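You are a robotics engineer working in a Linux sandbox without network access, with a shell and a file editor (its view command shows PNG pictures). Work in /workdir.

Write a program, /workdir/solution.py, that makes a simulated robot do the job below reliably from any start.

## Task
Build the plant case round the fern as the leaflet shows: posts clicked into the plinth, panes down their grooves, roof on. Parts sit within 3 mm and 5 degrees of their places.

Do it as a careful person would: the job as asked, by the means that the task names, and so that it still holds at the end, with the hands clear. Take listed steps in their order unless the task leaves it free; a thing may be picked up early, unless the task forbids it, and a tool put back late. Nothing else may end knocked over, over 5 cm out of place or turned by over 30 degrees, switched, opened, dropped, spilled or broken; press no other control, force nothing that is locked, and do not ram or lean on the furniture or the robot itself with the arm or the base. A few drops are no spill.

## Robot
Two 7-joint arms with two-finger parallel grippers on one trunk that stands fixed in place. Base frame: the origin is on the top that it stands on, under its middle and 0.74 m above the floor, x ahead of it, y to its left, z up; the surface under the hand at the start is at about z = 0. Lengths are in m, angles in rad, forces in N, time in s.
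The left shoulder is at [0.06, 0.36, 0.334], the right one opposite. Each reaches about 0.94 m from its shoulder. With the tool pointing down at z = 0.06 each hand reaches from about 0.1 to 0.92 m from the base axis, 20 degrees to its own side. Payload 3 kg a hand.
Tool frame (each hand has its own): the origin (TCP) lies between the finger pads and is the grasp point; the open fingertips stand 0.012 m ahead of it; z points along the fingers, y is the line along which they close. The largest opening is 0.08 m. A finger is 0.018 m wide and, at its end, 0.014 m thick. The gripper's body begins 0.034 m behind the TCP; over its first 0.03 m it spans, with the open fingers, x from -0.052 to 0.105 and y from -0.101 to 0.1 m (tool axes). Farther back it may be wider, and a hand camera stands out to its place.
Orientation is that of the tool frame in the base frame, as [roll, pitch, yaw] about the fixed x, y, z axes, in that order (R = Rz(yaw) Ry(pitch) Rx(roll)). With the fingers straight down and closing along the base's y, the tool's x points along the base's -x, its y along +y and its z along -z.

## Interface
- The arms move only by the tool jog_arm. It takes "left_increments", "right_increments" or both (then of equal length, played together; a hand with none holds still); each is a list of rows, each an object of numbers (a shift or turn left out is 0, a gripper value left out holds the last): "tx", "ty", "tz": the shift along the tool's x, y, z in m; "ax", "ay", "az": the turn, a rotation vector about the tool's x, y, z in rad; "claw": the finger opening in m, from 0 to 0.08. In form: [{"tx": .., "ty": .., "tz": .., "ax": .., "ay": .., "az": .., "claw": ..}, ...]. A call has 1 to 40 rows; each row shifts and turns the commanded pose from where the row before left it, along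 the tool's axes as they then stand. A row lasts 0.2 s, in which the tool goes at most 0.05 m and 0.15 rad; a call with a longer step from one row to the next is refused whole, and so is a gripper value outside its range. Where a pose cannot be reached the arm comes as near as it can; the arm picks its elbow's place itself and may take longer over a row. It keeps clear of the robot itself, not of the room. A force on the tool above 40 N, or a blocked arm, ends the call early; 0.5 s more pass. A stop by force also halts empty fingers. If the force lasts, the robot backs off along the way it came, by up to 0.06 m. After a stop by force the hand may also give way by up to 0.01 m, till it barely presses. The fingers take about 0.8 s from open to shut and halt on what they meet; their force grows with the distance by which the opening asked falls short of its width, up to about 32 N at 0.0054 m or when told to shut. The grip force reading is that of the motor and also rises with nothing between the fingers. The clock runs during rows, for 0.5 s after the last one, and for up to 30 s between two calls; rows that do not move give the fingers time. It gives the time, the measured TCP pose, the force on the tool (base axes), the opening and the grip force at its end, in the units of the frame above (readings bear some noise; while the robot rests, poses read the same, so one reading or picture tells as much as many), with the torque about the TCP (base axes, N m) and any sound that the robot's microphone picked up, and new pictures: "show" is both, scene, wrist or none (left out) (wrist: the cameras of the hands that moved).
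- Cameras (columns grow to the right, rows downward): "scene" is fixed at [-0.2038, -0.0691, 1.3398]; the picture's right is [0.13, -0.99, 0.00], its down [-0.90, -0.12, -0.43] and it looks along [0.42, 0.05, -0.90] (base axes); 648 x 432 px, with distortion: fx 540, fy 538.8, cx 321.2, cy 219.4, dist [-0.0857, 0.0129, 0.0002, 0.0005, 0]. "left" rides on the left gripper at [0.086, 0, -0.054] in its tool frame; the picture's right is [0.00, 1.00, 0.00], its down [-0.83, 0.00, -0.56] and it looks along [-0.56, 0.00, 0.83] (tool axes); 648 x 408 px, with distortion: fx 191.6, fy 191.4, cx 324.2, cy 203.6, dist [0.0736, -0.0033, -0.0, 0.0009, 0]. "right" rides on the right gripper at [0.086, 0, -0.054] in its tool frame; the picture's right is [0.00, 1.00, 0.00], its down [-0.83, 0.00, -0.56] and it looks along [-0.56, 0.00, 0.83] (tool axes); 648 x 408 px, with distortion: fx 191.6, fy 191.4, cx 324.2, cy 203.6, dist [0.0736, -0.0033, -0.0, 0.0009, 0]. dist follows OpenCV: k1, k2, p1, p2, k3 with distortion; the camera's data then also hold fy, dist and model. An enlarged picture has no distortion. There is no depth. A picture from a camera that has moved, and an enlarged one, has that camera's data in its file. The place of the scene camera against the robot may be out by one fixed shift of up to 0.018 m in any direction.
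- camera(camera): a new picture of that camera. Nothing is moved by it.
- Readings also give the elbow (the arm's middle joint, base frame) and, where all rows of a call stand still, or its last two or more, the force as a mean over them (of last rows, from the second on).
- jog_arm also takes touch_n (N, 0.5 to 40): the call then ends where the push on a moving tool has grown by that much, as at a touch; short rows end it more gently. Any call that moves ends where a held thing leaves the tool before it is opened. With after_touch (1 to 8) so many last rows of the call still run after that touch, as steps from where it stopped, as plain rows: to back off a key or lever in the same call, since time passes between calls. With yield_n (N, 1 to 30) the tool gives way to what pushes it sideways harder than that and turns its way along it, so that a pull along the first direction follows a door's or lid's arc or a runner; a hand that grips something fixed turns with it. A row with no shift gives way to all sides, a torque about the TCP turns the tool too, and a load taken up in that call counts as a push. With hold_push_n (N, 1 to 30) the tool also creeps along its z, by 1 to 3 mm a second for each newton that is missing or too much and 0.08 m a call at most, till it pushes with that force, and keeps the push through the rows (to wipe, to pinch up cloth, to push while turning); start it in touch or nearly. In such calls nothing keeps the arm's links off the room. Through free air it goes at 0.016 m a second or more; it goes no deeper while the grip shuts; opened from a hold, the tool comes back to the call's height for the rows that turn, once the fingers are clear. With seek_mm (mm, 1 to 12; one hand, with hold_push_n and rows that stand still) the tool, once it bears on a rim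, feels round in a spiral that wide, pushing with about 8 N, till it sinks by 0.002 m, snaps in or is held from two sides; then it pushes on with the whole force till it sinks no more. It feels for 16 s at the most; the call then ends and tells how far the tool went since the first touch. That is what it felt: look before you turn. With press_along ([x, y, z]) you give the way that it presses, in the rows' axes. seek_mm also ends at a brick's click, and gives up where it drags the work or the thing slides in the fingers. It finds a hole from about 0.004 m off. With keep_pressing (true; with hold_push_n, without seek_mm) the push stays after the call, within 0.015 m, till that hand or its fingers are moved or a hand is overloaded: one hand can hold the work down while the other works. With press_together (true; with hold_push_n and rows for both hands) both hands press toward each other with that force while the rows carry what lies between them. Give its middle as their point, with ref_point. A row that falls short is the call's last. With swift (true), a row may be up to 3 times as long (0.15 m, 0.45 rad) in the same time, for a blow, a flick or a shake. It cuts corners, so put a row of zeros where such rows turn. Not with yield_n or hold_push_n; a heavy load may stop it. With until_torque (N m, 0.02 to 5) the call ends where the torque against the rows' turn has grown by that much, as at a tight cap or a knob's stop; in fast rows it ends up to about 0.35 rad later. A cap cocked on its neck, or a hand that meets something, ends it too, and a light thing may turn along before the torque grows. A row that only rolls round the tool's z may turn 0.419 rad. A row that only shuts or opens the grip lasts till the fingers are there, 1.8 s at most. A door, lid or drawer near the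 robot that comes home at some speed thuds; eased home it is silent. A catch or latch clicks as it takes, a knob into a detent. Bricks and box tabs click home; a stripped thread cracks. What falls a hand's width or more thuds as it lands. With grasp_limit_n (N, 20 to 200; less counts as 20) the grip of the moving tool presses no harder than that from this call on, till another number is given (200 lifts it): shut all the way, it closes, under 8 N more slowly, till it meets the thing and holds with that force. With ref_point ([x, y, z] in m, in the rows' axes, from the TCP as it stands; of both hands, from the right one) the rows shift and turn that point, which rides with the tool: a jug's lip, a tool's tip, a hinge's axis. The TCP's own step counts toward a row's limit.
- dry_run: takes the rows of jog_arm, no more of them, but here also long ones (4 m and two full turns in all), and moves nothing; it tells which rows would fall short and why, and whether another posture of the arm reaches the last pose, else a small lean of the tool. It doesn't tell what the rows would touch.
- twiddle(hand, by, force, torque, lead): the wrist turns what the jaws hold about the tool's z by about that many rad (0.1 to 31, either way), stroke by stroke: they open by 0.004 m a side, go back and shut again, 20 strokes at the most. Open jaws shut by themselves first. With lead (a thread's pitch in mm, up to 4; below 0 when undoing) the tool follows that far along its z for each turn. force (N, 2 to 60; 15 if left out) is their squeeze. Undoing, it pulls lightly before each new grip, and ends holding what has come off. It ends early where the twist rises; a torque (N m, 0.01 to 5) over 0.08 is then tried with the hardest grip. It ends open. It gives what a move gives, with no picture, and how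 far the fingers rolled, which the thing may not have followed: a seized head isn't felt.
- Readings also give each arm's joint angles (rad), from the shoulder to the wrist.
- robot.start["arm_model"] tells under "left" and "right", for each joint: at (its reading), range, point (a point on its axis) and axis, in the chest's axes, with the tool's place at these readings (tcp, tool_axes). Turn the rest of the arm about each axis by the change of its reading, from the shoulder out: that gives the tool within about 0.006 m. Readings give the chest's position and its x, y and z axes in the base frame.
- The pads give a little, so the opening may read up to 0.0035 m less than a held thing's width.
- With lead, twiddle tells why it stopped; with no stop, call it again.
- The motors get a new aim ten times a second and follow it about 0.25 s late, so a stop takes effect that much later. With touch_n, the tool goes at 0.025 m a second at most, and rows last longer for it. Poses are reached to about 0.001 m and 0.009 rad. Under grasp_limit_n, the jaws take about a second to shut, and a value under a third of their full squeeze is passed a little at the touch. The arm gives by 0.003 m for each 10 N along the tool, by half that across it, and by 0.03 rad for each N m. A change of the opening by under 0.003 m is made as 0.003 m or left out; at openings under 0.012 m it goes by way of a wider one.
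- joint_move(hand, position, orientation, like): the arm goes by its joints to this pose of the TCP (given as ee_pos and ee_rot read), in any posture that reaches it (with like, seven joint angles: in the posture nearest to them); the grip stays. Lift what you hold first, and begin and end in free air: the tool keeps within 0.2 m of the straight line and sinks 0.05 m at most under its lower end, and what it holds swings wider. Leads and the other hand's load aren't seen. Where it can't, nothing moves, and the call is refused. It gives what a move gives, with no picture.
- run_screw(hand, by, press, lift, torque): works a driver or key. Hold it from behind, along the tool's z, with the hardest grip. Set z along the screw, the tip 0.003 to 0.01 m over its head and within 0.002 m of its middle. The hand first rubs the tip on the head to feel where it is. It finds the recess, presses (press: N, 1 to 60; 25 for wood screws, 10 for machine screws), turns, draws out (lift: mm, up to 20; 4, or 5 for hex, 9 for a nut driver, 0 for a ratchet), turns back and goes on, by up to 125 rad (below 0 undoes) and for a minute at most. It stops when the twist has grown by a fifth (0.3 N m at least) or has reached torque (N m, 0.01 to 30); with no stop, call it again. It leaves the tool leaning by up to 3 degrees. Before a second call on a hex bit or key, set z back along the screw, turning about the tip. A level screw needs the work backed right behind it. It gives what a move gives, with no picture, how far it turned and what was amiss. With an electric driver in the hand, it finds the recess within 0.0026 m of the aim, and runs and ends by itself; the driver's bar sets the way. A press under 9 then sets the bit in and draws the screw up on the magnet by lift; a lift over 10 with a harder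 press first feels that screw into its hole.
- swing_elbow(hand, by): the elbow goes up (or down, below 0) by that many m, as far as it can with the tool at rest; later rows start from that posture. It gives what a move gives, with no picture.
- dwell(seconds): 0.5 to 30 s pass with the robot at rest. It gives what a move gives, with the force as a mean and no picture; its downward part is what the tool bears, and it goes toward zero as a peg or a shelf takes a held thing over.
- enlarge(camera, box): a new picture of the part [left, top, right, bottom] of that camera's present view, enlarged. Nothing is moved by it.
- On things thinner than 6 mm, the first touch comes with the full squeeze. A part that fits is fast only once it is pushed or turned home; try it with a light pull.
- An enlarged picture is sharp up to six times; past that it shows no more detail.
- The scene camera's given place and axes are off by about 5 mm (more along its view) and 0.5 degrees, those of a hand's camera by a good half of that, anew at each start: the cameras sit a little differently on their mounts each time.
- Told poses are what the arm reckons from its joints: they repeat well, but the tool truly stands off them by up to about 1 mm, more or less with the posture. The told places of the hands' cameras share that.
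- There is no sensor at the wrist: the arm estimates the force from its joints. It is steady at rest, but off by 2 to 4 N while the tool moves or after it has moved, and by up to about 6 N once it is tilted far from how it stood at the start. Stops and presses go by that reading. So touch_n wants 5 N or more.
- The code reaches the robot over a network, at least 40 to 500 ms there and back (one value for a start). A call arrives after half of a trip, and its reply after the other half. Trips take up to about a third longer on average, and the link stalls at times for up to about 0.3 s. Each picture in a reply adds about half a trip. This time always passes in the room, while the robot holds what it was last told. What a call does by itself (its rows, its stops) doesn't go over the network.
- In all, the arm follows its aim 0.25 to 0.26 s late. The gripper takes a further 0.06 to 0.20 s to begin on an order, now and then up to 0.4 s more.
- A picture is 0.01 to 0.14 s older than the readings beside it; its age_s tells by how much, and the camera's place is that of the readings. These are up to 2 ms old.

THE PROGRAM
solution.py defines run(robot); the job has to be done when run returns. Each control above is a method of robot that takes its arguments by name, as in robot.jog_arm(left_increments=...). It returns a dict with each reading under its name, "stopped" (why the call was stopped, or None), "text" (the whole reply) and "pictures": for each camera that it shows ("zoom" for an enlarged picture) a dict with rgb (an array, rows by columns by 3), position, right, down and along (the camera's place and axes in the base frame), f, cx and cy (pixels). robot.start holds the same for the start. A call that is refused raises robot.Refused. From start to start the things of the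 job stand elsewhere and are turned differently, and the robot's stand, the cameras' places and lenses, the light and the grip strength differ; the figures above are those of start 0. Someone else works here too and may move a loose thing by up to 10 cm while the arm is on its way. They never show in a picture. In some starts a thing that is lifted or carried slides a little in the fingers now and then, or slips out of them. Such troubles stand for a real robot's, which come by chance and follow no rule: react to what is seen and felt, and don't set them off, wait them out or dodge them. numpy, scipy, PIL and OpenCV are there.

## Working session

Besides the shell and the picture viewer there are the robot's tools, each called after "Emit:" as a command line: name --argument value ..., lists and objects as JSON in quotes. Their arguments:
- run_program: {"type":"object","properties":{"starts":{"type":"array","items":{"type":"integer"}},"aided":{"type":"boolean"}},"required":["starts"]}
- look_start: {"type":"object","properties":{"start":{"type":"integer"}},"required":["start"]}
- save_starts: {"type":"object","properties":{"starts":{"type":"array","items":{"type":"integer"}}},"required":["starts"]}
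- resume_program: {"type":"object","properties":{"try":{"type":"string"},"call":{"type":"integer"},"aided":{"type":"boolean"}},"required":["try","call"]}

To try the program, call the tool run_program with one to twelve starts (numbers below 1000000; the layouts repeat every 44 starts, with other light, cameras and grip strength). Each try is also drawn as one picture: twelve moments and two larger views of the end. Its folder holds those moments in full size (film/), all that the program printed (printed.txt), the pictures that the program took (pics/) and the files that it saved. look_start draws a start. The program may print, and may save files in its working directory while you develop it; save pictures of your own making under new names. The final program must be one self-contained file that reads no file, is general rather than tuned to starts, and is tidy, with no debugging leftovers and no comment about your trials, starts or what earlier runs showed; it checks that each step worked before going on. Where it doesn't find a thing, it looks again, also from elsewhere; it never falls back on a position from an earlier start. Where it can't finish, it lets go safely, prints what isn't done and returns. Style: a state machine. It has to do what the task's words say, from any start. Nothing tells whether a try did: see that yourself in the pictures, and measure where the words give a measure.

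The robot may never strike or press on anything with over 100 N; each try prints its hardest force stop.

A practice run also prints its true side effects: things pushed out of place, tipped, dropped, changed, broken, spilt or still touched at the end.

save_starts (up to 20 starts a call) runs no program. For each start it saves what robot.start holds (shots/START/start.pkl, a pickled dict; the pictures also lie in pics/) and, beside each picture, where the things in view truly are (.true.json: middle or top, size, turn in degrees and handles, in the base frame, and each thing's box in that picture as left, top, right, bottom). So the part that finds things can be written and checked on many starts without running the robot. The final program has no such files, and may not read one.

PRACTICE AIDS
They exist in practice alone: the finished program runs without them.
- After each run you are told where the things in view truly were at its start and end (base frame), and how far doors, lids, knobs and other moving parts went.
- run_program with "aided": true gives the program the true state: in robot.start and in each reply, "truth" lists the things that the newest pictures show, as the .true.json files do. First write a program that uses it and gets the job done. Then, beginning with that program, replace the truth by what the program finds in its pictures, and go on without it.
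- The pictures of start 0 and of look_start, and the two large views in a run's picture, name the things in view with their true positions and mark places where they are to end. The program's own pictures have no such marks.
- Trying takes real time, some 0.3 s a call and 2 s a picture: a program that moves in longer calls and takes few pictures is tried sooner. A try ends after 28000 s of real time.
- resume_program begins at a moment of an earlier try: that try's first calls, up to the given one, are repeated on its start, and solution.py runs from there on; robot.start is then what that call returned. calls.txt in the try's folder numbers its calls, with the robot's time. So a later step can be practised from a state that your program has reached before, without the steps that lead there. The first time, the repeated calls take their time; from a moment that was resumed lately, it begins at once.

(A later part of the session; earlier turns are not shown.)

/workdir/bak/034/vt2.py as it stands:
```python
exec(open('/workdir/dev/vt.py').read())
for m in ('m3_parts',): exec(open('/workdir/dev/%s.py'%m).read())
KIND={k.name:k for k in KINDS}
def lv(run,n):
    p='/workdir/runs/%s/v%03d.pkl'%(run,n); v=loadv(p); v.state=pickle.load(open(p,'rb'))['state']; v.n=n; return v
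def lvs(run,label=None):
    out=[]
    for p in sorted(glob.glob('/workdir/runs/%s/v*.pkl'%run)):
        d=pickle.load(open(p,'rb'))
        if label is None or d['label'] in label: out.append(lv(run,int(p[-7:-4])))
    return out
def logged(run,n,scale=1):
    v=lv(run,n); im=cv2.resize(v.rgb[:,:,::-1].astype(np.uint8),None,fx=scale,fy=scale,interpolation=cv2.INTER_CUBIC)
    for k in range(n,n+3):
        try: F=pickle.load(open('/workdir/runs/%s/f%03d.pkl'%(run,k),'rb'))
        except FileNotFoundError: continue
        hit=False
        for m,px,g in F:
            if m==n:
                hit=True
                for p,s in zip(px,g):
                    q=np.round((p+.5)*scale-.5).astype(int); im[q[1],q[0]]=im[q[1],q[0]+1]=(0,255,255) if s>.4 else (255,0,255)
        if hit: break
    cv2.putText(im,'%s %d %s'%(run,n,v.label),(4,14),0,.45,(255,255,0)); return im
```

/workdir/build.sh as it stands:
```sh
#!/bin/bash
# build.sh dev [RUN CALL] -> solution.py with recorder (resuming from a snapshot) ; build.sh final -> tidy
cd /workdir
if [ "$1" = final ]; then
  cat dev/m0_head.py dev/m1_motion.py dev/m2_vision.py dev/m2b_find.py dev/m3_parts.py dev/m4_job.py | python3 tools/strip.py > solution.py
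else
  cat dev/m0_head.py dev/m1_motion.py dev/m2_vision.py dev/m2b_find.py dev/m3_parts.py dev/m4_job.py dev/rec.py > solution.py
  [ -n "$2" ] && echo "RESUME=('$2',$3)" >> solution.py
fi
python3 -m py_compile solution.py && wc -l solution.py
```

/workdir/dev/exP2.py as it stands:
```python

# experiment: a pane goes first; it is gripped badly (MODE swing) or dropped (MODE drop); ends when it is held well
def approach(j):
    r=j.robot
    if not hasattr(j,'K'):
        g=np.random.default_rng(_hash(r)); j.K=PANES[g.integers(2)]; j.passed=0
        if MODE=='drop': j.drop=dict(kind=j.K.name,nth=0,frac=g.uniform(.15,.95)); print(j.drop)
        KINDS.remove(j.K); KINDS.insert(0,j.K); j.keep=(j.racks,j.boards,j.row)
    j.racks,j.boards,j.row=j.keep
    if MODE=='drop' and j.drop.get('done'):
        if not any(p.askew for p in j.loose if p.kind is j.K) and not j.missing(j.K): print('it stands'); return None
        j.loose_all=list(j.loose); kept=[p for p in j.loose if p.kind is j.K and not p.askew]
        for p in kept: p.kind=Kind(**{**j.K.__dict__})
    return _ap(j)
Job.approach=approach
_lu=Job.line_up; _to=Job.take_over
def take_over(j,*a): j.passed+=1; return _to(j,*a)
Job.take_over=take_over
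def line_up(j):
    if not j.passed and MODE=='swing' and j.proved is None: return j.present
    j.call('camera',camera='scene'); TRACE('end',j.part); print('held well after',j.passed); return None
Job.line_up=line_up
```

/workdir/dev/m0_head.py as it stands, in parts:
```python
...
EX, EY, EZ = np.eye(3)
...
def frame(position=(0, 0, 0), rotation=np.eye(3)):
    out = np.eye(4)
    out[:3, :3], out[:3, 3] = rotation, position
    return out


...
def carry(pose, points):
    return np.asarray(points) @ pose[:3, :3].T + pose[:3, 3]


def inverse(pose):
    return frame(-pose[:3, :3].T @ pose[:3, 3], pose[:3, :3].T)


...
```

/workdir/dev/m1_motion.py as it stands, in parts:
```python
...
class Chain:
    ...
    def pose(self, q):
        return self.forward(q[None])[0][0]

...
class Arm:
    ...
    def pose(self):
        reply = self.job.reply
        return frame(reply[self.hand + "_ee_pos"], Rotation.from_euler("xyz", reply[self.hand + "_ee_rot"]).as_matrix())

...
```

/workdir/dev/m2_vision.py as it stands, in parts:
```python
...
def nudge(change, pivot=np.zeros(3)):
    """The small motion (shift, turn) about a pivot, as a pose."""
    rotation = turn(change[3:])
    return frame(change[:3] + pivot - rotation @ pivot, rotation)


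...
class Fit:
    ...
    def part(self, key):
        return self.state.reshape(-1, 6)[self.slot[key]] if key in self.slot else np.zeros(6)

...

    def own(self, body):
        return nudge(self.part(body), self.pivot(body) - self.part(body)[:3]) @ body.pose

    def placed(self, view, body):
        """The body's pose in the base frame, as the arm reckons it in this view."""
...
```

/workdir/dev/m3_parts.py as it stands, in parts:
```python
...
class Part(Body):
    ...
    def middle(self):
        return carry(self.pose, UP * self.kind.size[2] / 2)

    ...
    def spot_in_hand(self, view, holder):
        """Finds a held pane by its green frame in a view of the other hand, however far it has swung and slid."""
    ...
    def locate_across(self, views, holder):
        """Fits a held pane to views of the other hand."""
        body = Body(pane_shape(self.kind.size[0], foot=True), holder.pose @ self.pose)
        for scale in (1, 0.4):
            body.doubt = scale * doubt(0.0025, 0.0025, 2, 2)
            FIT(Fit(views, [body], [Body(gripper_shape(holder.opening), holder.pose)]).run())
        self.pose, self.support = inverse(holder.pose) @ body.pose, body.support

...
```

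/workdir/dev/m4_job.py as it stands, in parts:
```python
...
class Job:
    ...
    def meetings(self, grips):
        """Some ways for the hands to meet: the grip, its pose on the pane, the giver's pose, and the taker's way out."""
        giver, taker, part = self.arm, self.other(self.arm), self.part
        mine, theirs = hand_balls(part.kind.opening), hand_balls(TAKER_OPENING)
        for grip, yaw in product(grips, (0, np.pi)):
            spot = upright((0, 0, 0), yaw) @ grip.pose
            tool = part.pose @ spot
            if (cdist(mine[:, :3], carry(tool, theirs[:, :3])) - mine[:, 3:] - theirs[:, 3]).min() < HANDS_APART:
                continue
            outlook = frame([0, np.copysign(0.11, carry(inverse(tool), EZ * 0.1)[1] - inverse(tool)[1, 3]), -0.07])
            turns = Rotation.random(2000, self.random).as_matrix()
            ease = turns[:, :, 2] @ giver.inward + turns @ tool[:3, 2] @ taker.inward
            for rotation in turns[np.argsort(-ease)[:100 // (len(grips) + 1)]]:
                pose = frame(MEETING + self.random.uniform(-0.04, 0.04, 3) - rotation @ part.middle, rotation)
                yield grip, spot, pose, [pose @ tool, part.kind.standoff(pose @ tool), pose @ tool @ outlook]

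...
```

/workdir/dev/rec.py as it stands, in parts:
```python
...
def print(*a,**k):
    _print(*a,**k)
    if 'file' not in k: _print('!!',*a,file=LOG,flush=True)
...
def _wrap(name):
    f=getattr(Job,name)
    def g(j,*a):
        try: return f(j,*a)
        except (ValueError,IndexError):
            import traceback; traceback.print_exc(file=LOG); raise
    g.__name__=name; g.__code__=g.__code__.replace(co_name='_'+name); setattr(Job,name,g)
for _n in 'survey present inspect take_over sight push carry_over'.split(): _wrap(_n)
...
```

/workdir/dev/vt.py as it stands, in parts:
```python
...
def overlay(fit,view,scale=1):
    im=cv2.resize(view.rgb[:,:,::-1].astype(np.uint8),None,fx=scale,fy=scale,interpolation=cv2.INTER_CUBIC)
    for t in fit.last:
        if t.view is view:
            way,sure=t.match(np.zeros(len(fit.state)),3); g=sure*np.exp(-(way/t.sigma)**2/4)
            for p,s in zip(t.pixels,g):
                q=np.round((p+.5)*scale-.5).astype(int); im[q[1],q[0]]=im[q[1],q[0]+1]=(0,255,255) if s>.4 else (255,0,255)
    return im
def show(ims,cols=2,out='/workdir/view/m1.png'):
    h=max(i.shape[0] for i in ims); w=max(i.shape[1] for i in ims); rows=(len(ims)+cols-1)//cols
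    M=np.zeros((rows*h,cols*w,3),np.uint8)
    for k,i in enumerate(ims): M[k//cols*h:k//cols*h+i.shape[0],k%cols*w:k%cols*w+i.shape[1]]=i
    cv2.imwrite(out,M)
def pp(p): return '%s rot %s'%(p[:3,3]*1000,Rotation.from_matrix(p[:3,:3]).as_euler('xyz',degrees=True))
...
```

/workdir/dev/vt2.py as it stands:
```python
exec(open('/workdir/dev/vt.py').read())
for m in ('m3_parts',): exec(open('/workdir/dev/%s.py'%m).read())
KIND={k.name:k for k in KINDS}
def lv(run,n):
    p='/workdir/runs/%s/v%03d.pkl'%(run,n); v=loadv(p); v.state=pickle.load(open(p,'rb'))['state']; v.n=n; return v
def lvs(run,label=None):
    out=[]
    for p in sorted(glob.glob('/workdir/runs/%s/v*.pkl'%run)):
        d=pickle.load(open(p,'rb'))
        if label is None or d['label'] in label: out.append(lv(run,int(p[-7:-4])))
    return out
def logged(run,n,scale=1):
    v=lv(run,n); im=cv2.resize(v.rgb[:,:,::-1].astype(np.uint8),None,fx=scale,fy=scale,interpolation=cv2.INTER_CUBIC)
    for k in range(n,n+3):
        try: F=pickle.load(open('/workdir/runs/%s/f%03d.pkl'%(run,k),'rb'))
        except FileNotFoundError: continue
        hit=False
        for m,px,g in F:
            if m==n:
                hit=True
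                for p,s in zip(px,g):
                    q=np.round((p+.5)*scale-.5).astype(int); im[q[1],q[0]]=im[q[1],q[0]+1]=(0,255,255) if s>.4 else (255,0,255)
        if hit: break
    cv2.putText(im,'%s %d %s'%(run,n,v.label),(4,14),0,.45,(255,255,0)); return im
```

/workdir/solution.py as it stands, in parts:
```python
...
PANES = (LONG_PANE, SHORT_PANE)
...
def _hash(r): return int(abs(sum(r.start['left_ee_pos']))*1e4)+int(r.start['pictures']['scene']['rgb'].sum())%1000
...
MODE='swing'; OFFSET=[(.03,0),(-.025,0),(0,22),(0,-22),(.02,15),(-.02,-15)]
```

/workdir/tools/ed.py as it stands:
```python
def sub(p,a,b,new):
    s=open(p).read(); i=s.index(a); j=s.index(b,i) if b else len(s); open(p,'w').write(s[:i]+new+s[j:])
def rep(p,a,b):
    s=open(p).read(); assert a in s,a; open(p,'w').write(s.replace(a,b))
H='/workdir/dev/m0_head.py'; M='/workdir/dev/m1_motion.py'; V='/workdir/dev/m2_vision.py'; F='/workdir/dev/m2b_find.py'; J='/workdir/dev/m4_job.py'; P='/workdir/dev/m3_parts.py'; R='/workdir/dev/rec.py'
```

Emit:
run_program --starts '[3008,3009,3010,3011,3012,3013]' --aided true

```text
start 3008: the program ran to its end; ended at 364 s after 156 calls; force stops 0; side effects: none; picture: runs/041_start3008/film.png
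truly, at the start (base frame, m): slate plinth middle [0.313, -0.048, 0.015], turned -4.0 degrees; potted button fern middle [0.29, -0.155, 0.037], turned 2.0 degrees; long pane middle [0.489, -0.375, 0.075], turned -90.0 degrees; short pane middle [0.324, -0.375, 0.075], turned -90.0 degrees; short pane middle [0.379, -0.375, 0.075], turned -90.0 degrees; long pane middle [0.434, -0.375, 0.075], turned -90.0 degrees; hipped roof middle [0.367, 0.233, 0.047], turned -178.0 degrees; corner post middle [0.237, 0.347, 0.087], turned -86.0 degrees; corner post middle [0.242, 0.277, 0.087], turned -86.0 degrees; corner post middle [0.247, 0.208, 0.087], turned -86.0 degrees; corner post middle [0.251, 0.138, 0.087], turned -86.0 degrees; right case parts board middle [0.37, -0.375, 0.019], turned -90.0 degrees; case leaflet middle [0.64, -0.07, 0.133], turned -90.0 degrees; left case parts board middle [0.349, 0.25, 0.014], turned -86.0 degrees; potted snake plant middle [0.652, 0.485, 0.289], turned 90.0 degrees
truly, at the end (base frame, m): slate plinth middle [0.313, -0.048, 0.015], turned -4.0 degrees; potted button fern middle [0.29, -0.155, 0.037], turned 2.0 degrees; long pane middle [0.488, -0.375, 0.075], turned -90.0 degrees; short pane middle [0.323, -0.375, 0.075], turned -90.0 degrees; short pane middle [0.378, -0.375, 0.075], turned -90.0 degrees; long pane middle [0.432, -0.375, 0.074], turned -90.0 degrees; hipped roof middle [0.367, 0.233, 0.047], turned -178.0 degrees; corner post middle [0.237, 0.347, 0.087], turned -86.0 degrees; corner post middle [0.242, 0.277, 0.087], turned -86.0 degrees; corner post middle [0.247, 0.208, 0.087], turned -86.0 degrees; corner post middle [0.251, 0.138, 0.087], turned -86.0 degrees
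test offset 0 22
the fingers did not close on the long pane
the long pane is hard to make out in the hand
the long pane is hard to make out in the hand
the long pane is hard to make out in the hand
the long pane is hard to make out in the hand
the long pane is hard to make out in the hand
the long pane is hard to make out in the hand
the long pane is hard to make out in the hand
the long pane is hard to make out in the hand
the long pane is hard to make out in the hand
the long pane is hard to make out in the hand
the long pane is hard to make out in the hand
not done: long pane, long pane, fern, post, post, post, post, short pane, short pane, roof
t 363.8 calls 156 cpu 73 MB 796

start 3009: the program ran to its end; ended at 296 s after 158 calls; force stops 0; side effects: none; picture: runs/041_start3009/film.png
truly, at the start (base frame, m): slate plinth middle [0.278, 0.028, 0.015], turned -128.0 degrees; potted button fern middle [0.187, -0.2, 0.06], turned 68.0 degrees; long pane middle [0.438, -0.275, 0.075], turned -90.0 degrees; short pane middle [0.273, -0.275, 0.075], turned -90.0 degrees; short pane middle [0.328, -0.275, 0.075], turned -90.0 degrees; long pane middle [0.383, -0.275, 0.075], turned -90.0 degrees; hipped roof middle [0.343, 0.386, 0.047], turned -11.0 degrees; corner post middle [0.214, 0.449, 0.087], turned -91.0 degrees; corner post middle [0.212, 0.379, 0.087], turned -91.0 degrees; corner post middle [0.21, 0.309, 0.087], turned -91.0 degrees; corner post middle [0.209, 0.239, 0.087], turned -91.0 degrees; case leaflet middle [0.595, 0.023, 0.133], turned -91.0 degrees; potted snake plant middle [0.603, 0.585, 0.289], turned 90.0 degrees; left case parts board middle [0.316, 0.341, 0.014], turned -91.0 degrees; yellow cloth middle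 [0.398, 0.648, 0.025], its own corners [[0.466, 0.712, 0.001], [0.411, 0.628, 0.001], [0.316, 0.516, 0.001], [0.359, 0.741, 0.004]], 25% lying open; right case parts board middle [0.32, -0.275, 0.019], turned -90.0 degrees
truly, at the end (base frame, m): slate plinth middle [0.278, 0.028, 0.015], turned -128.0 degrees; potted button fern middle [0.187, -0.2, 0.06], turned 68.0 degrees; long pane middle [0.438, -0.275, 0.075], turned -90.0 degrees; short pane middle [0.273, -0.275, 0.075], turned -90.0 degrees; short pane middle [0.328, -0.275, 0.075], turned -90.0 degrees; long pane middle [0.383, -0.276, 0.075], turned -90.0 degrees; hipped roof middle [0.343, 0.386, 0.047], turned -11.0 degrees; corner post middle [0.214, 0.449, 0.087], turned -91.0 degrees; corner post middle [0.212, 0.379, 0.087], turned -91.0 degrees; corner post middle [0.21, 0.309, 0.087], turned -91.0 degrees; corner post middle [0.209, 0.239, 0.087], turned -91.0 degrees
test offset 0 -22
the fingers did not close on the long pane
test offset -0.025 0
the long pane is hard to make out in the hand
the long pane is hard to make out in the hand
the long pane is hard to make out in the hand
the long pane is hard to make out in the hand
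the long pane is hard to make out in the hand
the long pane is hard to make out in the hand
the long pane is hard to make out in the hand
the long pane is hard to make out in the hand
the long pane is hard to make out in the hand
the long pane is hard to make out in the hand
the long pane is hard to make out in the hand
not done: long pane, long pane, fern, post, post, post, post, short pane, short pane, roof
t 296.3 calls 158 cpu 68 MB 812

start 3010: the program ran to its end; ended at 242 s after 127 calls; force stops 0; side effects: none; picture: runs/041_start3010/film.png
truly, at the start (base frame, m): slate plinth middle [0.317, -0.016, 0.015], turned -180.0 degrees; potted button fern middle [0.174, -0.261, 0.051], turned -163.0 degrees; long pane middle [0.489, -0.325, 0.075], turned -90.0 degrees; short pane middle [0.324, -0.325, 0.075], turned -90.0 degrees; short pane middle [0.379, -0.325, 0.075], turned -90.0 degrees; long pane middle [0.434, -0.325, 0.075], turned -90.0 degrees; hipped roof middle [0.378, 0.257, 0.047], turned 173.0 degrees; corner post middle [0.245, 0.384, 0.087], turned -92.0 degrees; corner post middle [0.243, 0.314, 0.087], turned -92.0 degrees; corner post middle [0.241, 0.244, 0.087], turned -92.0 degrees; corner post middle [0.238, 0.174, 0.087], turned -92.0 degrees; case leaflet middle [0.64, -0.02, 0.133], turned -90.0 degrees; potted snake plant middle [0.652, 0.535, 0.289], turned 90.0 degrees; right case parts board middle [0.37, -0.325, 0.019], turned -90.0 degrees; left case parts board middle [0.347, 0.275, 0.014], turned -92.0 degrees
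truly, at the end (base frame, m): slate plinth middle [0.317, -0.016, 0.015], turned -180.0 degrees; potted button fern middle [0.174, -0.261, 0.051], turned -163.0 degrees; long pane middle [0.489, -0.325, 0.075], turned -90.0 degrees; short pane middle [0.323, -0.325, 0.075], turned -90.0 degrees; short pane middle [0.379, -0.325, 0.075], turned -90.0 degrees; long pane middle [0.434, -0.325, 0.075], turned -90.0 degrees; hipped roof middle [0.378, 0.257, 0.047], turned 173.0 degrees; corner post middle [0.245, 0.384, 0.087], turned -92.0 degrees; corner post middle [0.243, 0.314, 0.087], turned -92.0 degrees; corner post middle [0.241, 0.244, 0.087], turned -92.0 degrees; corner post middle [0.238, 0.174, 0.087], turned -92.0 degrees
test offset 0.03 0
the short pane is hard to make out in the hand
the short pane is hard to make out in the hand
the short pane is hard to make out in the hand
the short pane is hard to make out in the hand
the short pane is hard to make out in the hand
the short pane is hard to make out in the hand
the short pane is hard to make out in the hand
the short pane is hard to make out in the hand
the short pane is hard to make out in the hand
the short pane is hard to make out in the hand
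the short pane is hard to make out in the hand
the short pane is hard to make out in the hand
not done: short pane, short pane, fern, post, post, post, post, long pane, long pane, roof
t 241.6 calls 127 cpu 64 MB 759

start 3011: the program ran to its end; ended at 285 s after 125 calls; force stops 0; side effects: none; picture: runs/041_start3011/film.png
truly, at the start (base frame, m): slate plinth middle [0.407, -0.105, 0.015], turned -160.0 degrees; potted button fern middle [0.251, -0.149, 0.027], turned -179.0 degrees; long pane middle [0.488, -0.375, 0.075], turned -90.0 degrees; short pane middle [0.323, -0.375, 0.075], turned -90.0 degrees; short pane middle [0.378, -0.375, 0.075], turned -90.0 degrees; long pane middle [0.433, -0.375, 0.075], turned -90.0 degrees; hipped roof middle [0.408, 0.19, 0.047], turned 105.0 degrees; corner post middle [0.228, 0.333, 0.087], turned -83.0 degrees; corner post middle [0.236, 0.264, 0.087], turned -83.0 degrees; corner post middle [0.245, 0.194, 0.087], turned -83.0 degrees; corner post middle [0.254, 0.125, 0.087], turned -83.0 degrees; case leaflet middle [0.646, -0.063, 0.133], turned -90.0 degrees; right case parts board middle [0.37, -0.375, 0.019], turned -90.0 degrees; left case parts board middle [0.345, 0.242, 0.014], turned -83.0 degrees; potted snake plant middle [0.653, 0.485, 0.289], turned 90.0 degrees
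truly, at the end (base frame, m): slate plinth middle [0.407, -0.105, 0.015], turned -160.0 degrees; potted button fern middle [0.251, -0.149, 0.027], turned -179.0 degrees; long pane middle [0.488, -0.374, 0.075], turned -90.0 degrees; short pane middle [0.323, -0.375, 0.075], turned -90.0 degrees; short pane middle [0.378, -0.375, 0.075], turned -90.0 degrees; long pane middle [0.433, -0.375, 0.075], turned -90.0 degrees; hipped roof middle [0.408, 0.19, 0.047], turned 105.0 degrees; corner post middle [0.228, 0.333, 0.087], turned -83.0 degrees; corner post middle [0.236, 0.264, 0.087], turned -83.0 degrees; corner post middle [0.245, 0.194, 0.087], turned -83.0 degrees; corner post middle [0.254, 0.125, 0.087], turned -83.0 degrees
test offset -0.025 0
the long pane is hard to make out in the hand
the long pane is hard to make out in the hand
the long pane is hard to make out in the hand
the long pane is hard to make out in the hand
the long pane is hard to make out in the hand
the long pane is hard to make out in the hand
the long pane is hard to make out in the hand
the long pane is hard to make out in the hand
the long pane is hard to make out in the hand
the long pane is hard to make out in the hand
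the long pane is hard to make out in the hand
the long pane is hard to make out in the hand
not done: long pane, long pane, fern, post, post, post, post, short pane, short pane, roof
t 284.7 calls 125 cpu 66 MB 853

start 3012: the program ran to its end; ended at 399 s after 215 calls; force stops 0; side effects: none; picture: runs/041_start3012/film.png
truly, at the start (base frame, m): slate plinth middle [0.298, -0.08, 0.015], turned 31.0 degrees; potted button fern middle [0.22, -0.283, 0.06], turned -17.0 degrees; long pane middle [0.488, -0.375, 0.075], turned -90.0 degrees; short pane middle [0.323, -0.375, 0.075], turned -90.0 degrees; short pane middle [0.378, -0.375, 0.075], turned -90.0 degrees; long pane middle [0.433, -0.375, 0.075], turned -90.0 degrees; hipped roof middle [0.473, 0.273, 0.047], turned -169.0 degrees; corner post middle [0.243, 0.358, 0.087], turned -88.0 degrees; corner post middle [0.245, 0.288, 0.087], turned -88.0 degrees; corner post middle [0.247, 0.218, 0.087], turned -88.0 degrees; corner post middle [0.249, 0.148, 0.087], turned -88.0 degrees; potted snake plant middle [0.653, 0.485, 0.289], turned 90.0 degrees; right case parts board middle [0.37, -0.375, 0.019], turned -90.0 degrees; case leaflet middle [0.64, -0.07, 0.133], turned -90.0 degrees; left case parts board middle [0.351, 0.256, 0.014], turned -88.0 degrees; yellow cloth middle [0.448, 0.548, 0.025], its own corners [[0.516, 0.612, 0.001], [0.461, 0.528, 0.001], [0.366, 0.416, 0.001], [0.409, 0.641, 0.004]], 25% lying open
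truly, at the end (base frame, m): slate plinth middle [0.298, -0.08, 0.015], turned 31.0 degrees; potted button fern middle [0.219, -0.283, 0.06], turned -17.0 degrees; long pane middle [0.487, -0.375, 0.074], turned -90.0 degrees; short pane middle [0.323, -0.375, 0.075], turned -90.0 degrees; short pane middle [0.378, -0.375, 0.075], turned -90.0 degrees; long pane middle [0.436, -0.361, 0.075], turned -90.0 degrees; hipped roof middle [0.473, 0.273, 0.047], turned -169.0 degrees; corner post middle [0.243, 0.358, 0.087], turned -88.0 degrees; corner post middle [0.245, 0.288, 0.087], turned -88.0 degrees; corner post middle [0.247, 0.218, 0.087], turned -88.0 degrees; corner post middle [0.249, 0.148, 0.087], turned -88.0 degrees
test offset 0 -22
the fingers did not close on the long pane
test offset 0 22
the fingers did not close on the long pane
test offset -0.02 -15
the fingers did not close on the long pane
test offset -0.025 0
the long pane is hard to make out in the hand
the long pane is hard to make out in the hand
the long pane is hard to make out in the hand
the long pane is hard to make out in the hand
the long pane is hard to make out in the hand
the long pane is hard to make out in the hand
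the long pane is hard to make out in the hand
the long pane is hard to make out in the hand
the long pane is hard to make out in the hand
not done: long pane, long pane, fern, post, post, post, post, short pane, short pane, roof
t 399.1 calls 215 cpu 80 MB 783

start 3013: the program ran to its end; ended at 253 s after 126 calls; force stops 0; side effects: none; picture: runs/041_start3013/film.png
truly, at the start (base frame, m): slate plinth middle [0.382, 0.017, 0.015], turned -36.0 degrees; long pane middle [0.488, -0.275, 0.075], turned -90.0 degrees; short pane middle [0.323, -0.275, 0.075], turned -90.0 degrees; short pane middle [0.378, -0.275, 0.075], turned -90.0 degrees; long pane middle [0.433, -0.275, 0.075], turned -90.0 degrees; hipped roof middle [0.409, 0.266, 0.047], turned 81.0 degrees; corner post middle [0.243, 0.441, 0.087], turned -87.0 degrees; corner post middle [0.246, 0.371, 0.087], turned -87.0 degrees; corner post middle [0.25, 0.302, 0.087], turned -87.0 degrees; corner post middle [0.253, 0.232, 0.087], turned -87.0 degrees; case leaflet middle [0.647, 0.031, 0.133], turned -89.0 degrees; left case parts board middle [0.353, 0.341, 0.014], turned -87.0 degrees; right case parts board middle [0.37, -0.275, 0.019], turned -90.0 degrees; potted snake plant middle [0.653, 0.585, 0.289], turned 90.0 degrees
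truly, at the end (base frame, m): slate plinth middle [0.382, 0.017, 0.015], turned -36.0 degrees; potted button fern middle [0.121, -0.125, 0.051], turned -82.0 degrees; long pane middle [0.488, -0.324, 0.075], turned 90.0 degrees; short pane middle [0.323, -0.275, 0.075], turned -90.0 degrees; short pane middle [0.378, -0.275, 0.075], turned -90.0 degrees; long pane middle [0.433, -0.275, 0.075], turned -90.0 degrees; hipped roof middle [0.409, 0.266, 0.047], turned 81.0 degrees; corner post middle [0.243, 0.441, 0.087], turned -87.0 degrees; corner post middle [0.246, 0.371, 0.087], turned -87.0 degrees; corner post middle [0.25, 0.302, 0.087], turned -87.0 degrees; corner post middle [0.253, 0.232, 0.087], turned -87.0 degrees
test offset -0.025 0
the long pane is hard to make out in the hand
the long pane is hard to make out in the hand
the long pane is hard to make out in the hand
the long pane is hard to make out in the hand
the long pane is hard to make out in the hand
the long pane is hard to make out in the hand
the long pane is hard to make out in the hand
the long pane is hard to make out in the hand
the long pane is hard to make out in the hand
the long pane is hard to make out in the hand
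the long pane is hard to make out in the hand
the long pane is hard to make out in the hand
not done: long pane, long pane, fern, post, post, post, post, short pane, short pane, roof
t 252.7 calls 126 cpu 60 MB 759
```

```bash
cd /workdir && grep -A16 -m1 "# meeting" runs/041_start3010/log.txt | cut -c1-210; grep -h -E "# (spotted|across)" runs/041_start3009/log.txt | head -6 | cut -c1-200; python3 - <<'E'
exec(open('/workdir/dev/vt2.py').read())
ims=[]
for run in ('041_start3010','041_start3009'):
    V=lvs(run,['inspect'])[:2]
    ims+=[logged(run,v.n) for v in V]
show(ims)
E
```

```text
  # meeting 3.0220 [36.5  0.  18. ] rot [  0. -90.   0.]
47 _present joi left t 93.2 [0.3797, 0.0174, 0.4602] [2.97, 0.529, 1.54] F [-0.9, 0.5, -0.3] o 0.004 {'e': '-0.1 0.1 -0.5'}  
48 _present jog right t 94.3 [0.3929, -0.3595, 0.7925] [-3.141, 0.639, 3.14] F [-1.3, 0.9, 0.2] o 0.04 {'e': '0.3 0.3 -0.2'}  
49 _present joi right t 96.7 [0.4997, -0.1119, 0.4374] [2.913, -1.103, 1.833] F [-3.9, -0.2, 0.9] o 0.04 {'e': '0.0 0.1 -0.4'}  
50 _inspect camera {'camera': 'right'} 
  # spotted [30.  0.  4.] rot [0. 3. 0.]
51 _inspect enlarge {'camera': 'right', 'box': [0, 0, 377, 237]} 
  # across <short pane held [ 35.6   0.  110.9] rot [180.  -3. 180.] sup 0.00/17> [30. -0.  4.] rot [-0.  3. -0.]
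    truth short pane [0.387, 0.022, 0.409] yaw -92.0 tilt 32 mine-true [ 0.5  0.5 -3. ] yaw -91.2 tilt 28.9
!! the short pane is hard to make out in the hand
  # meeting 2.7211 [36.5  0.  18. ] rot [  0. -90.   0.]
52 _present joi right t 103.0 [0.3923, -0.3605, 0.793] [-3.14, 0.643, -3.142] F [-1.0, 2.7, -0.7] o 0.04 {'e': '-0.3 -0.7 0.3'}  
53 _present joi left t 104.0 [0.3843, 0.0018, 0.4701] [2.698, 0.553, 1.244] F [-1.7, 1.3, -1.0] o 0.004 {'e': '0.3 -0.4 0.2'}  
54 _present jog right t 104.8 [0.3926, -0.3603, 0.7926] [-3.141, 0.643, -3.142] F [-1.3, 2.5, -0.8] o 0.04 {'e': '-0.0 -0.5 -0.1'}  
55 _present joi right t 107.1 [0.4792, -0.1447, 0.4974] [2.541, -0.881, 1.969] F [-3.7, 0.2, -0.2] o 0.04 {'e': '-0.1 -0.2 -0.1'}  
56 _inspect camera {'camera': 'right'} 
  # spotted [30.  0.  4.] rot [ 0. -3.  0.]
  # spotted [-26.   0.   0.] rot [0. 0. 0.]
  # across <long pane held [-46.   0. 107.] rot [180.   0. 180.] sup 0.00/12> [-26.   0.  -0.] rot [0. 0. 0.]
  # spotted [-30.   0.   0.] rot [0. 3. 0.]
  # across <long pane held [-44.4   0.  107.9] rot [180.  -3. 180.] sup 0.00/12> [-30.  -0.   0.] rot [0. 3. 0.]
  # spotted [-26.   0.   0.] rot [0. 0. 0.]
  # across <long pane held [-46.   0. 107.] rot [180.   0. 180.] sup 0.00/12> [-26.  -0.   0.] rot [0. 0. 0.]Traceback (most recent call last):
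  File "<stdin>", line 6, in <module>
  File "<string>", line 18, in show
ValueError: max() iterable argument is empty
```

View /workdir/view/m1.png

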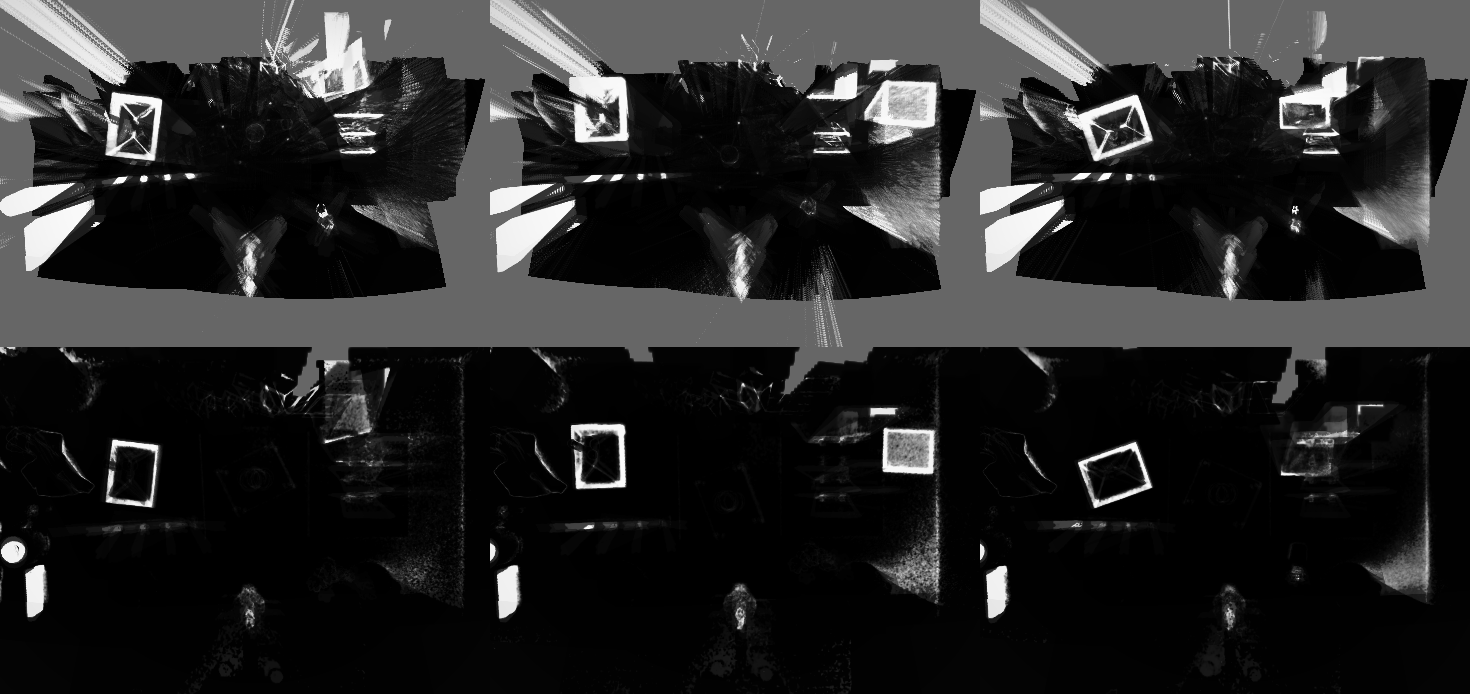

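```bash
cd /workdir && sed -i "s/co_name='_'+name/co_name=name/" dev/rec.py && python3 - <<'E'
exec(open('/workdir/dev/vt2.py').read())
ims=[]
for run in ('041_start3010','041_start3009'):
    V=lvs(run,['_inspect'])[:2]
    ims+=[logged(run,v.n) for v in V]
show(ims)
E
```

```text
(no output)
```

View /workdir/view/m1.png

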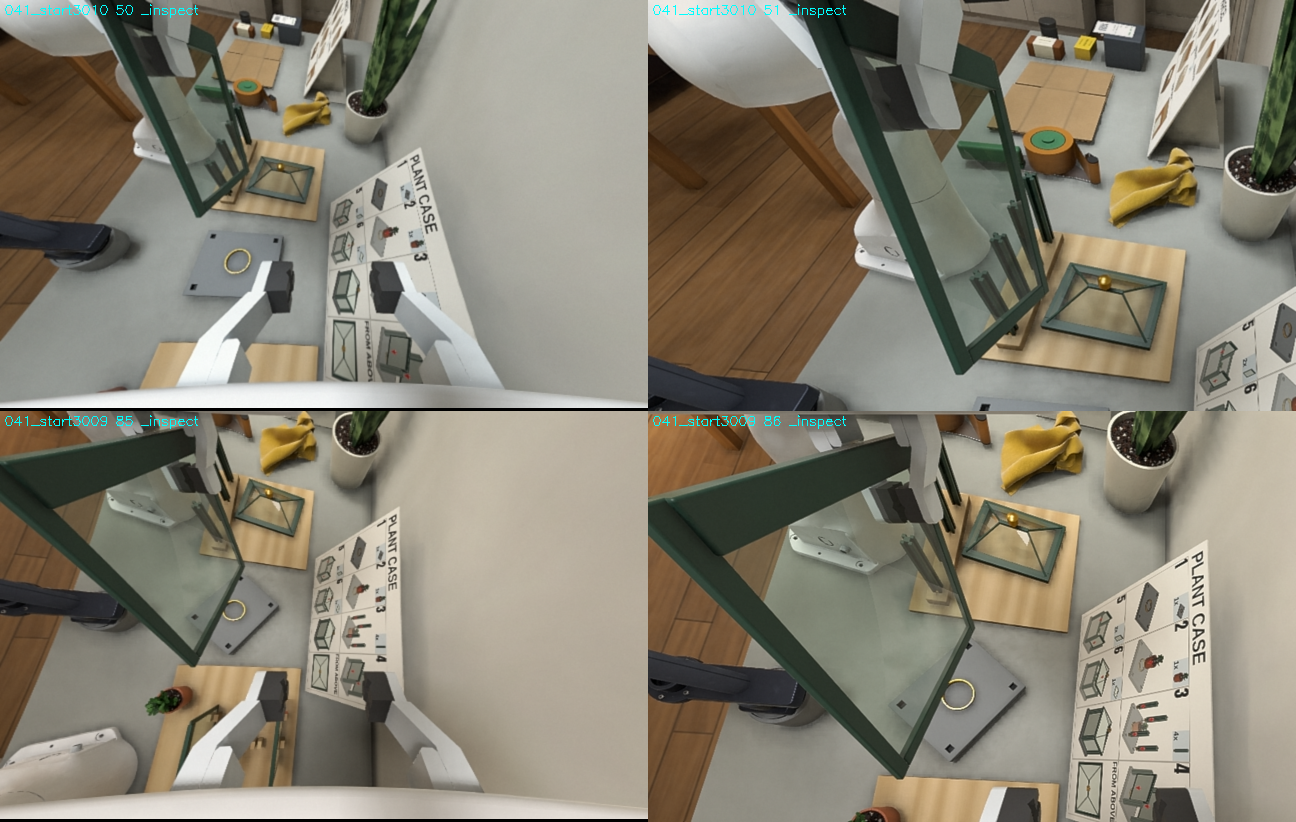

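```bash
cd /workdir && python3 - <<'E'
exec(open('tools/ed.py').read())
rep(V,'''    def own(self, body):
        return nudge(''','''    def own(self, body):
        if body not in self.slot:
            return body.pose
        return nudge(''')
rep(V,"        return self.state.reshape(-1, 6)[self.slot[key]] if key in self.slot else np.zeros(6)","        return self.state.reshape(-1, 6)[self.slot[key]]")
rep(J,'''            outlook = frame([0, np.copysign(0.11, carry(inverse(tool), EZ * 0.1)[1] - inverse(tool)[1, 3]), -0.07])
''','''            middle, arm = carry(inverse(tool), [part.middle, -EZ * 0.1])
            outlook = frame([middle[0], np.copysign(0.11, -arm[1]), -0.07])
''')
E
cat > dev/t_across.py <<'E'
exec(open('/workdir/dev/vt2.py').read())
def FIT(f): global LF; LF=f; return f
ims=[]
for run in sys.argv[1:]:
    V=lvs(run,['_inspect','inspect']); 
    for a,b in list(zip(V[::2],V[1::2]))[:4]:
        h='left' if a.hand=='right' else 'right'; r=a.rep
        g=NS(pose=frame(r[h+'_ee_pos'],Rotation.from_euler('xyz',r[h+'_ee_rot']).as_matrix()),opening=r[h+'_opening'])
        p=Part(KIND[a.state['part'][0]],None); p.taken=inverse(p.kind.grips[0].pose); t=time.time(); p.spot_in_hand(a,g); s=pp(p.pose@inverse(p.taken)); t1=time.time()
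        p.locate_across([b],g); print(run,a.n,s,'->',pp(p.pose@inverse(p.taken)),'%.2f'%p.support,'t %.1f %.1f'%(t1-t,time.time()-t1))
    ims.append(overlay(LF,b))
show(ims[:4])
E
python3 dev/t_across.py 041_start30{08,10,11,13,12}
```

```text
041_start3008 85 [-2.  0.  0.] rot [0. 0. 0.] -> [ 0.13 -0.02  0.13] rot [ 0.2   0.11 -0.05] 0.52 t 0.2 0.2
041_start3008 91 [-2.  0.  4.] rot [0. 0. 0.] -> [-0.9  -0.37  0.54] rot [-0.15  0.1   0.32] 0.59 t 0.1 0.2
041_start3008 97 [2. 0. 4.] rot [0. 0. 0.] -> [ 0.05  0.57 -0.37] rot [-0.12  0.25  0.39] 0.57 t 0.1 0.2
041_start3008 103 [2. 0. 4.] rot [0. 0. 0.] -> [0.31 0.45 0.57] rot [-0.04  0.38  0.01] 0.50 t 0.1 0.1
041_start3010 50 [30.  0.  4.] rot [0. 3. 0.] -> [30.05  0.49  2.42] rot [0.46 0.37 0.21] 0.44 t 0.1 0.2
041_start3010 56 [30.  0.  4.] rot [ 0. -3.  0.] -> [28.82  0.88  1.38] rot [ 0.04 -0.22 -0.28] 0.53 t 0.1 0.2
041_start3010 62 [34.  0.  4.] rot [0. 0. 0.] -> [29.6   0.53  1.93] rot [ 0.19  0.19 -0.14] 0.52 t 0.1 0.2
041_start3010 68 [34.  0.  4.] rot [ 0. -3.  0.] -> [29.34  0.91  1.65] rot [ 0.21 -0.16 -0.21] 0.60 t 0.1 0.2
041_start3011 51 [-26.   0.   0.] rot [0. 0. 0.] -> [-25.99  -0.25   1.04] rot [-0.57 -0.04 -0.26] 0.76 t 0.1 0.2
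041_start3011 57 [-26.   0.  -4.] rot [0. 0. 0.] -> [-25.01  -0.33  -0.93] rot [-0.65 -0.06  0.32] 0.56 t 0.1 0.1
041_start3011 63 [-26.   0.   0.] rot [0. 0. 0.] -> [-25.17  -0.44  -0.11] rot [-0.63  0.04  0.37] 0.58 t 0.1 0.1
041_start3011 69 [-26.   0.  -4.] rot [0. 0. 0.] -> [-24.8   -0.41  -0.43] rot [-0.72  0.13  0.44] 0.61 t 0.1 0.1
041_start3013 52 [-26.   0.   0.] rot [0. 0. 0.] -> [-22.84   1.03  -1.63] rot [0.12 0.48 0.32] 0.61 t 0.1 0.2
041_start3013 58 [-30.   0.  -4.] rot [0. 3. 0.] -> [-23.67   0.92  -1.28] rot [0.24 0.38 0.19] 0.65 t 0.1 0.1
041_start3013 64 [-30.   0.  -4.] rot [0. 3. 0.] -> [-23.72   0.88  -1.65] rot [0.44 0.41 0.24] 0.65 t 0.1 0.1
041_start3013 70 [-30.   0.  -4.] rot [0. 3. 0.] -> [-24.07   0.94  -1.77] rot [0.47 0.38 0.16] 0.68 t 0.1 0.1
041_start3012 154 [-26.   0.   0.] rot [0. 3. 0.] -> [-24.88   0.72   0.07] rot [ 0.03 -0.24 -0.13] 0.45 t 0.1 0.1
041_start3012 161 [-26.   0.   4.] rot [0. 0. 0.] -> [-25.54   1.26   1.55] rot [ 0.76  0.02 -0.26] 0.48 t 0.1 0.1
041_start3012 167 [-26.   0.   4.] rot [0. 3. 0.] -> [-25.52   1.16   1.35] rot [ 0.57  0.03 -0.21] 0.51 t 0.1 0.1
041_start3012 173 [-30.   0.   4.] rot [0. 3. 0.] -> [-25.79   0.93   1.7 ] rot [ 0.6   0.03 -0.22] 0.49 t 0.1 0.1
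```

```bash
cd /workdir && python3 - <<'E'
s=open('dev/exP2.py').read()
s=s.replace("    r=j.robot\n    if not hasattr(j,'K'):\n","    global MODE,OFFSET\n    r=j.robot\n    if not hasattr(j,'K'):\n        if MODE=='mix': MODE='swing' if np.random.default_rng(_hash(r)+1).random()<.35 else 'drop'\n        if MODE=='drop': OFFSET=None\n        else:\n            for k in PANES: k.grips[0].width=.006\n")
open('dev/exP2.py','w').write(s)
E
./build.sh dev && cat dev/exP2.py >> solution.py && echo "MODE='mix'; OFFSET=[(.03,0),(0,22),(0,-22),(.02,15),(-.02,-15)]; MOST_TROUBLES=7" >> solution.py
```

```text
2301 solution.py
```

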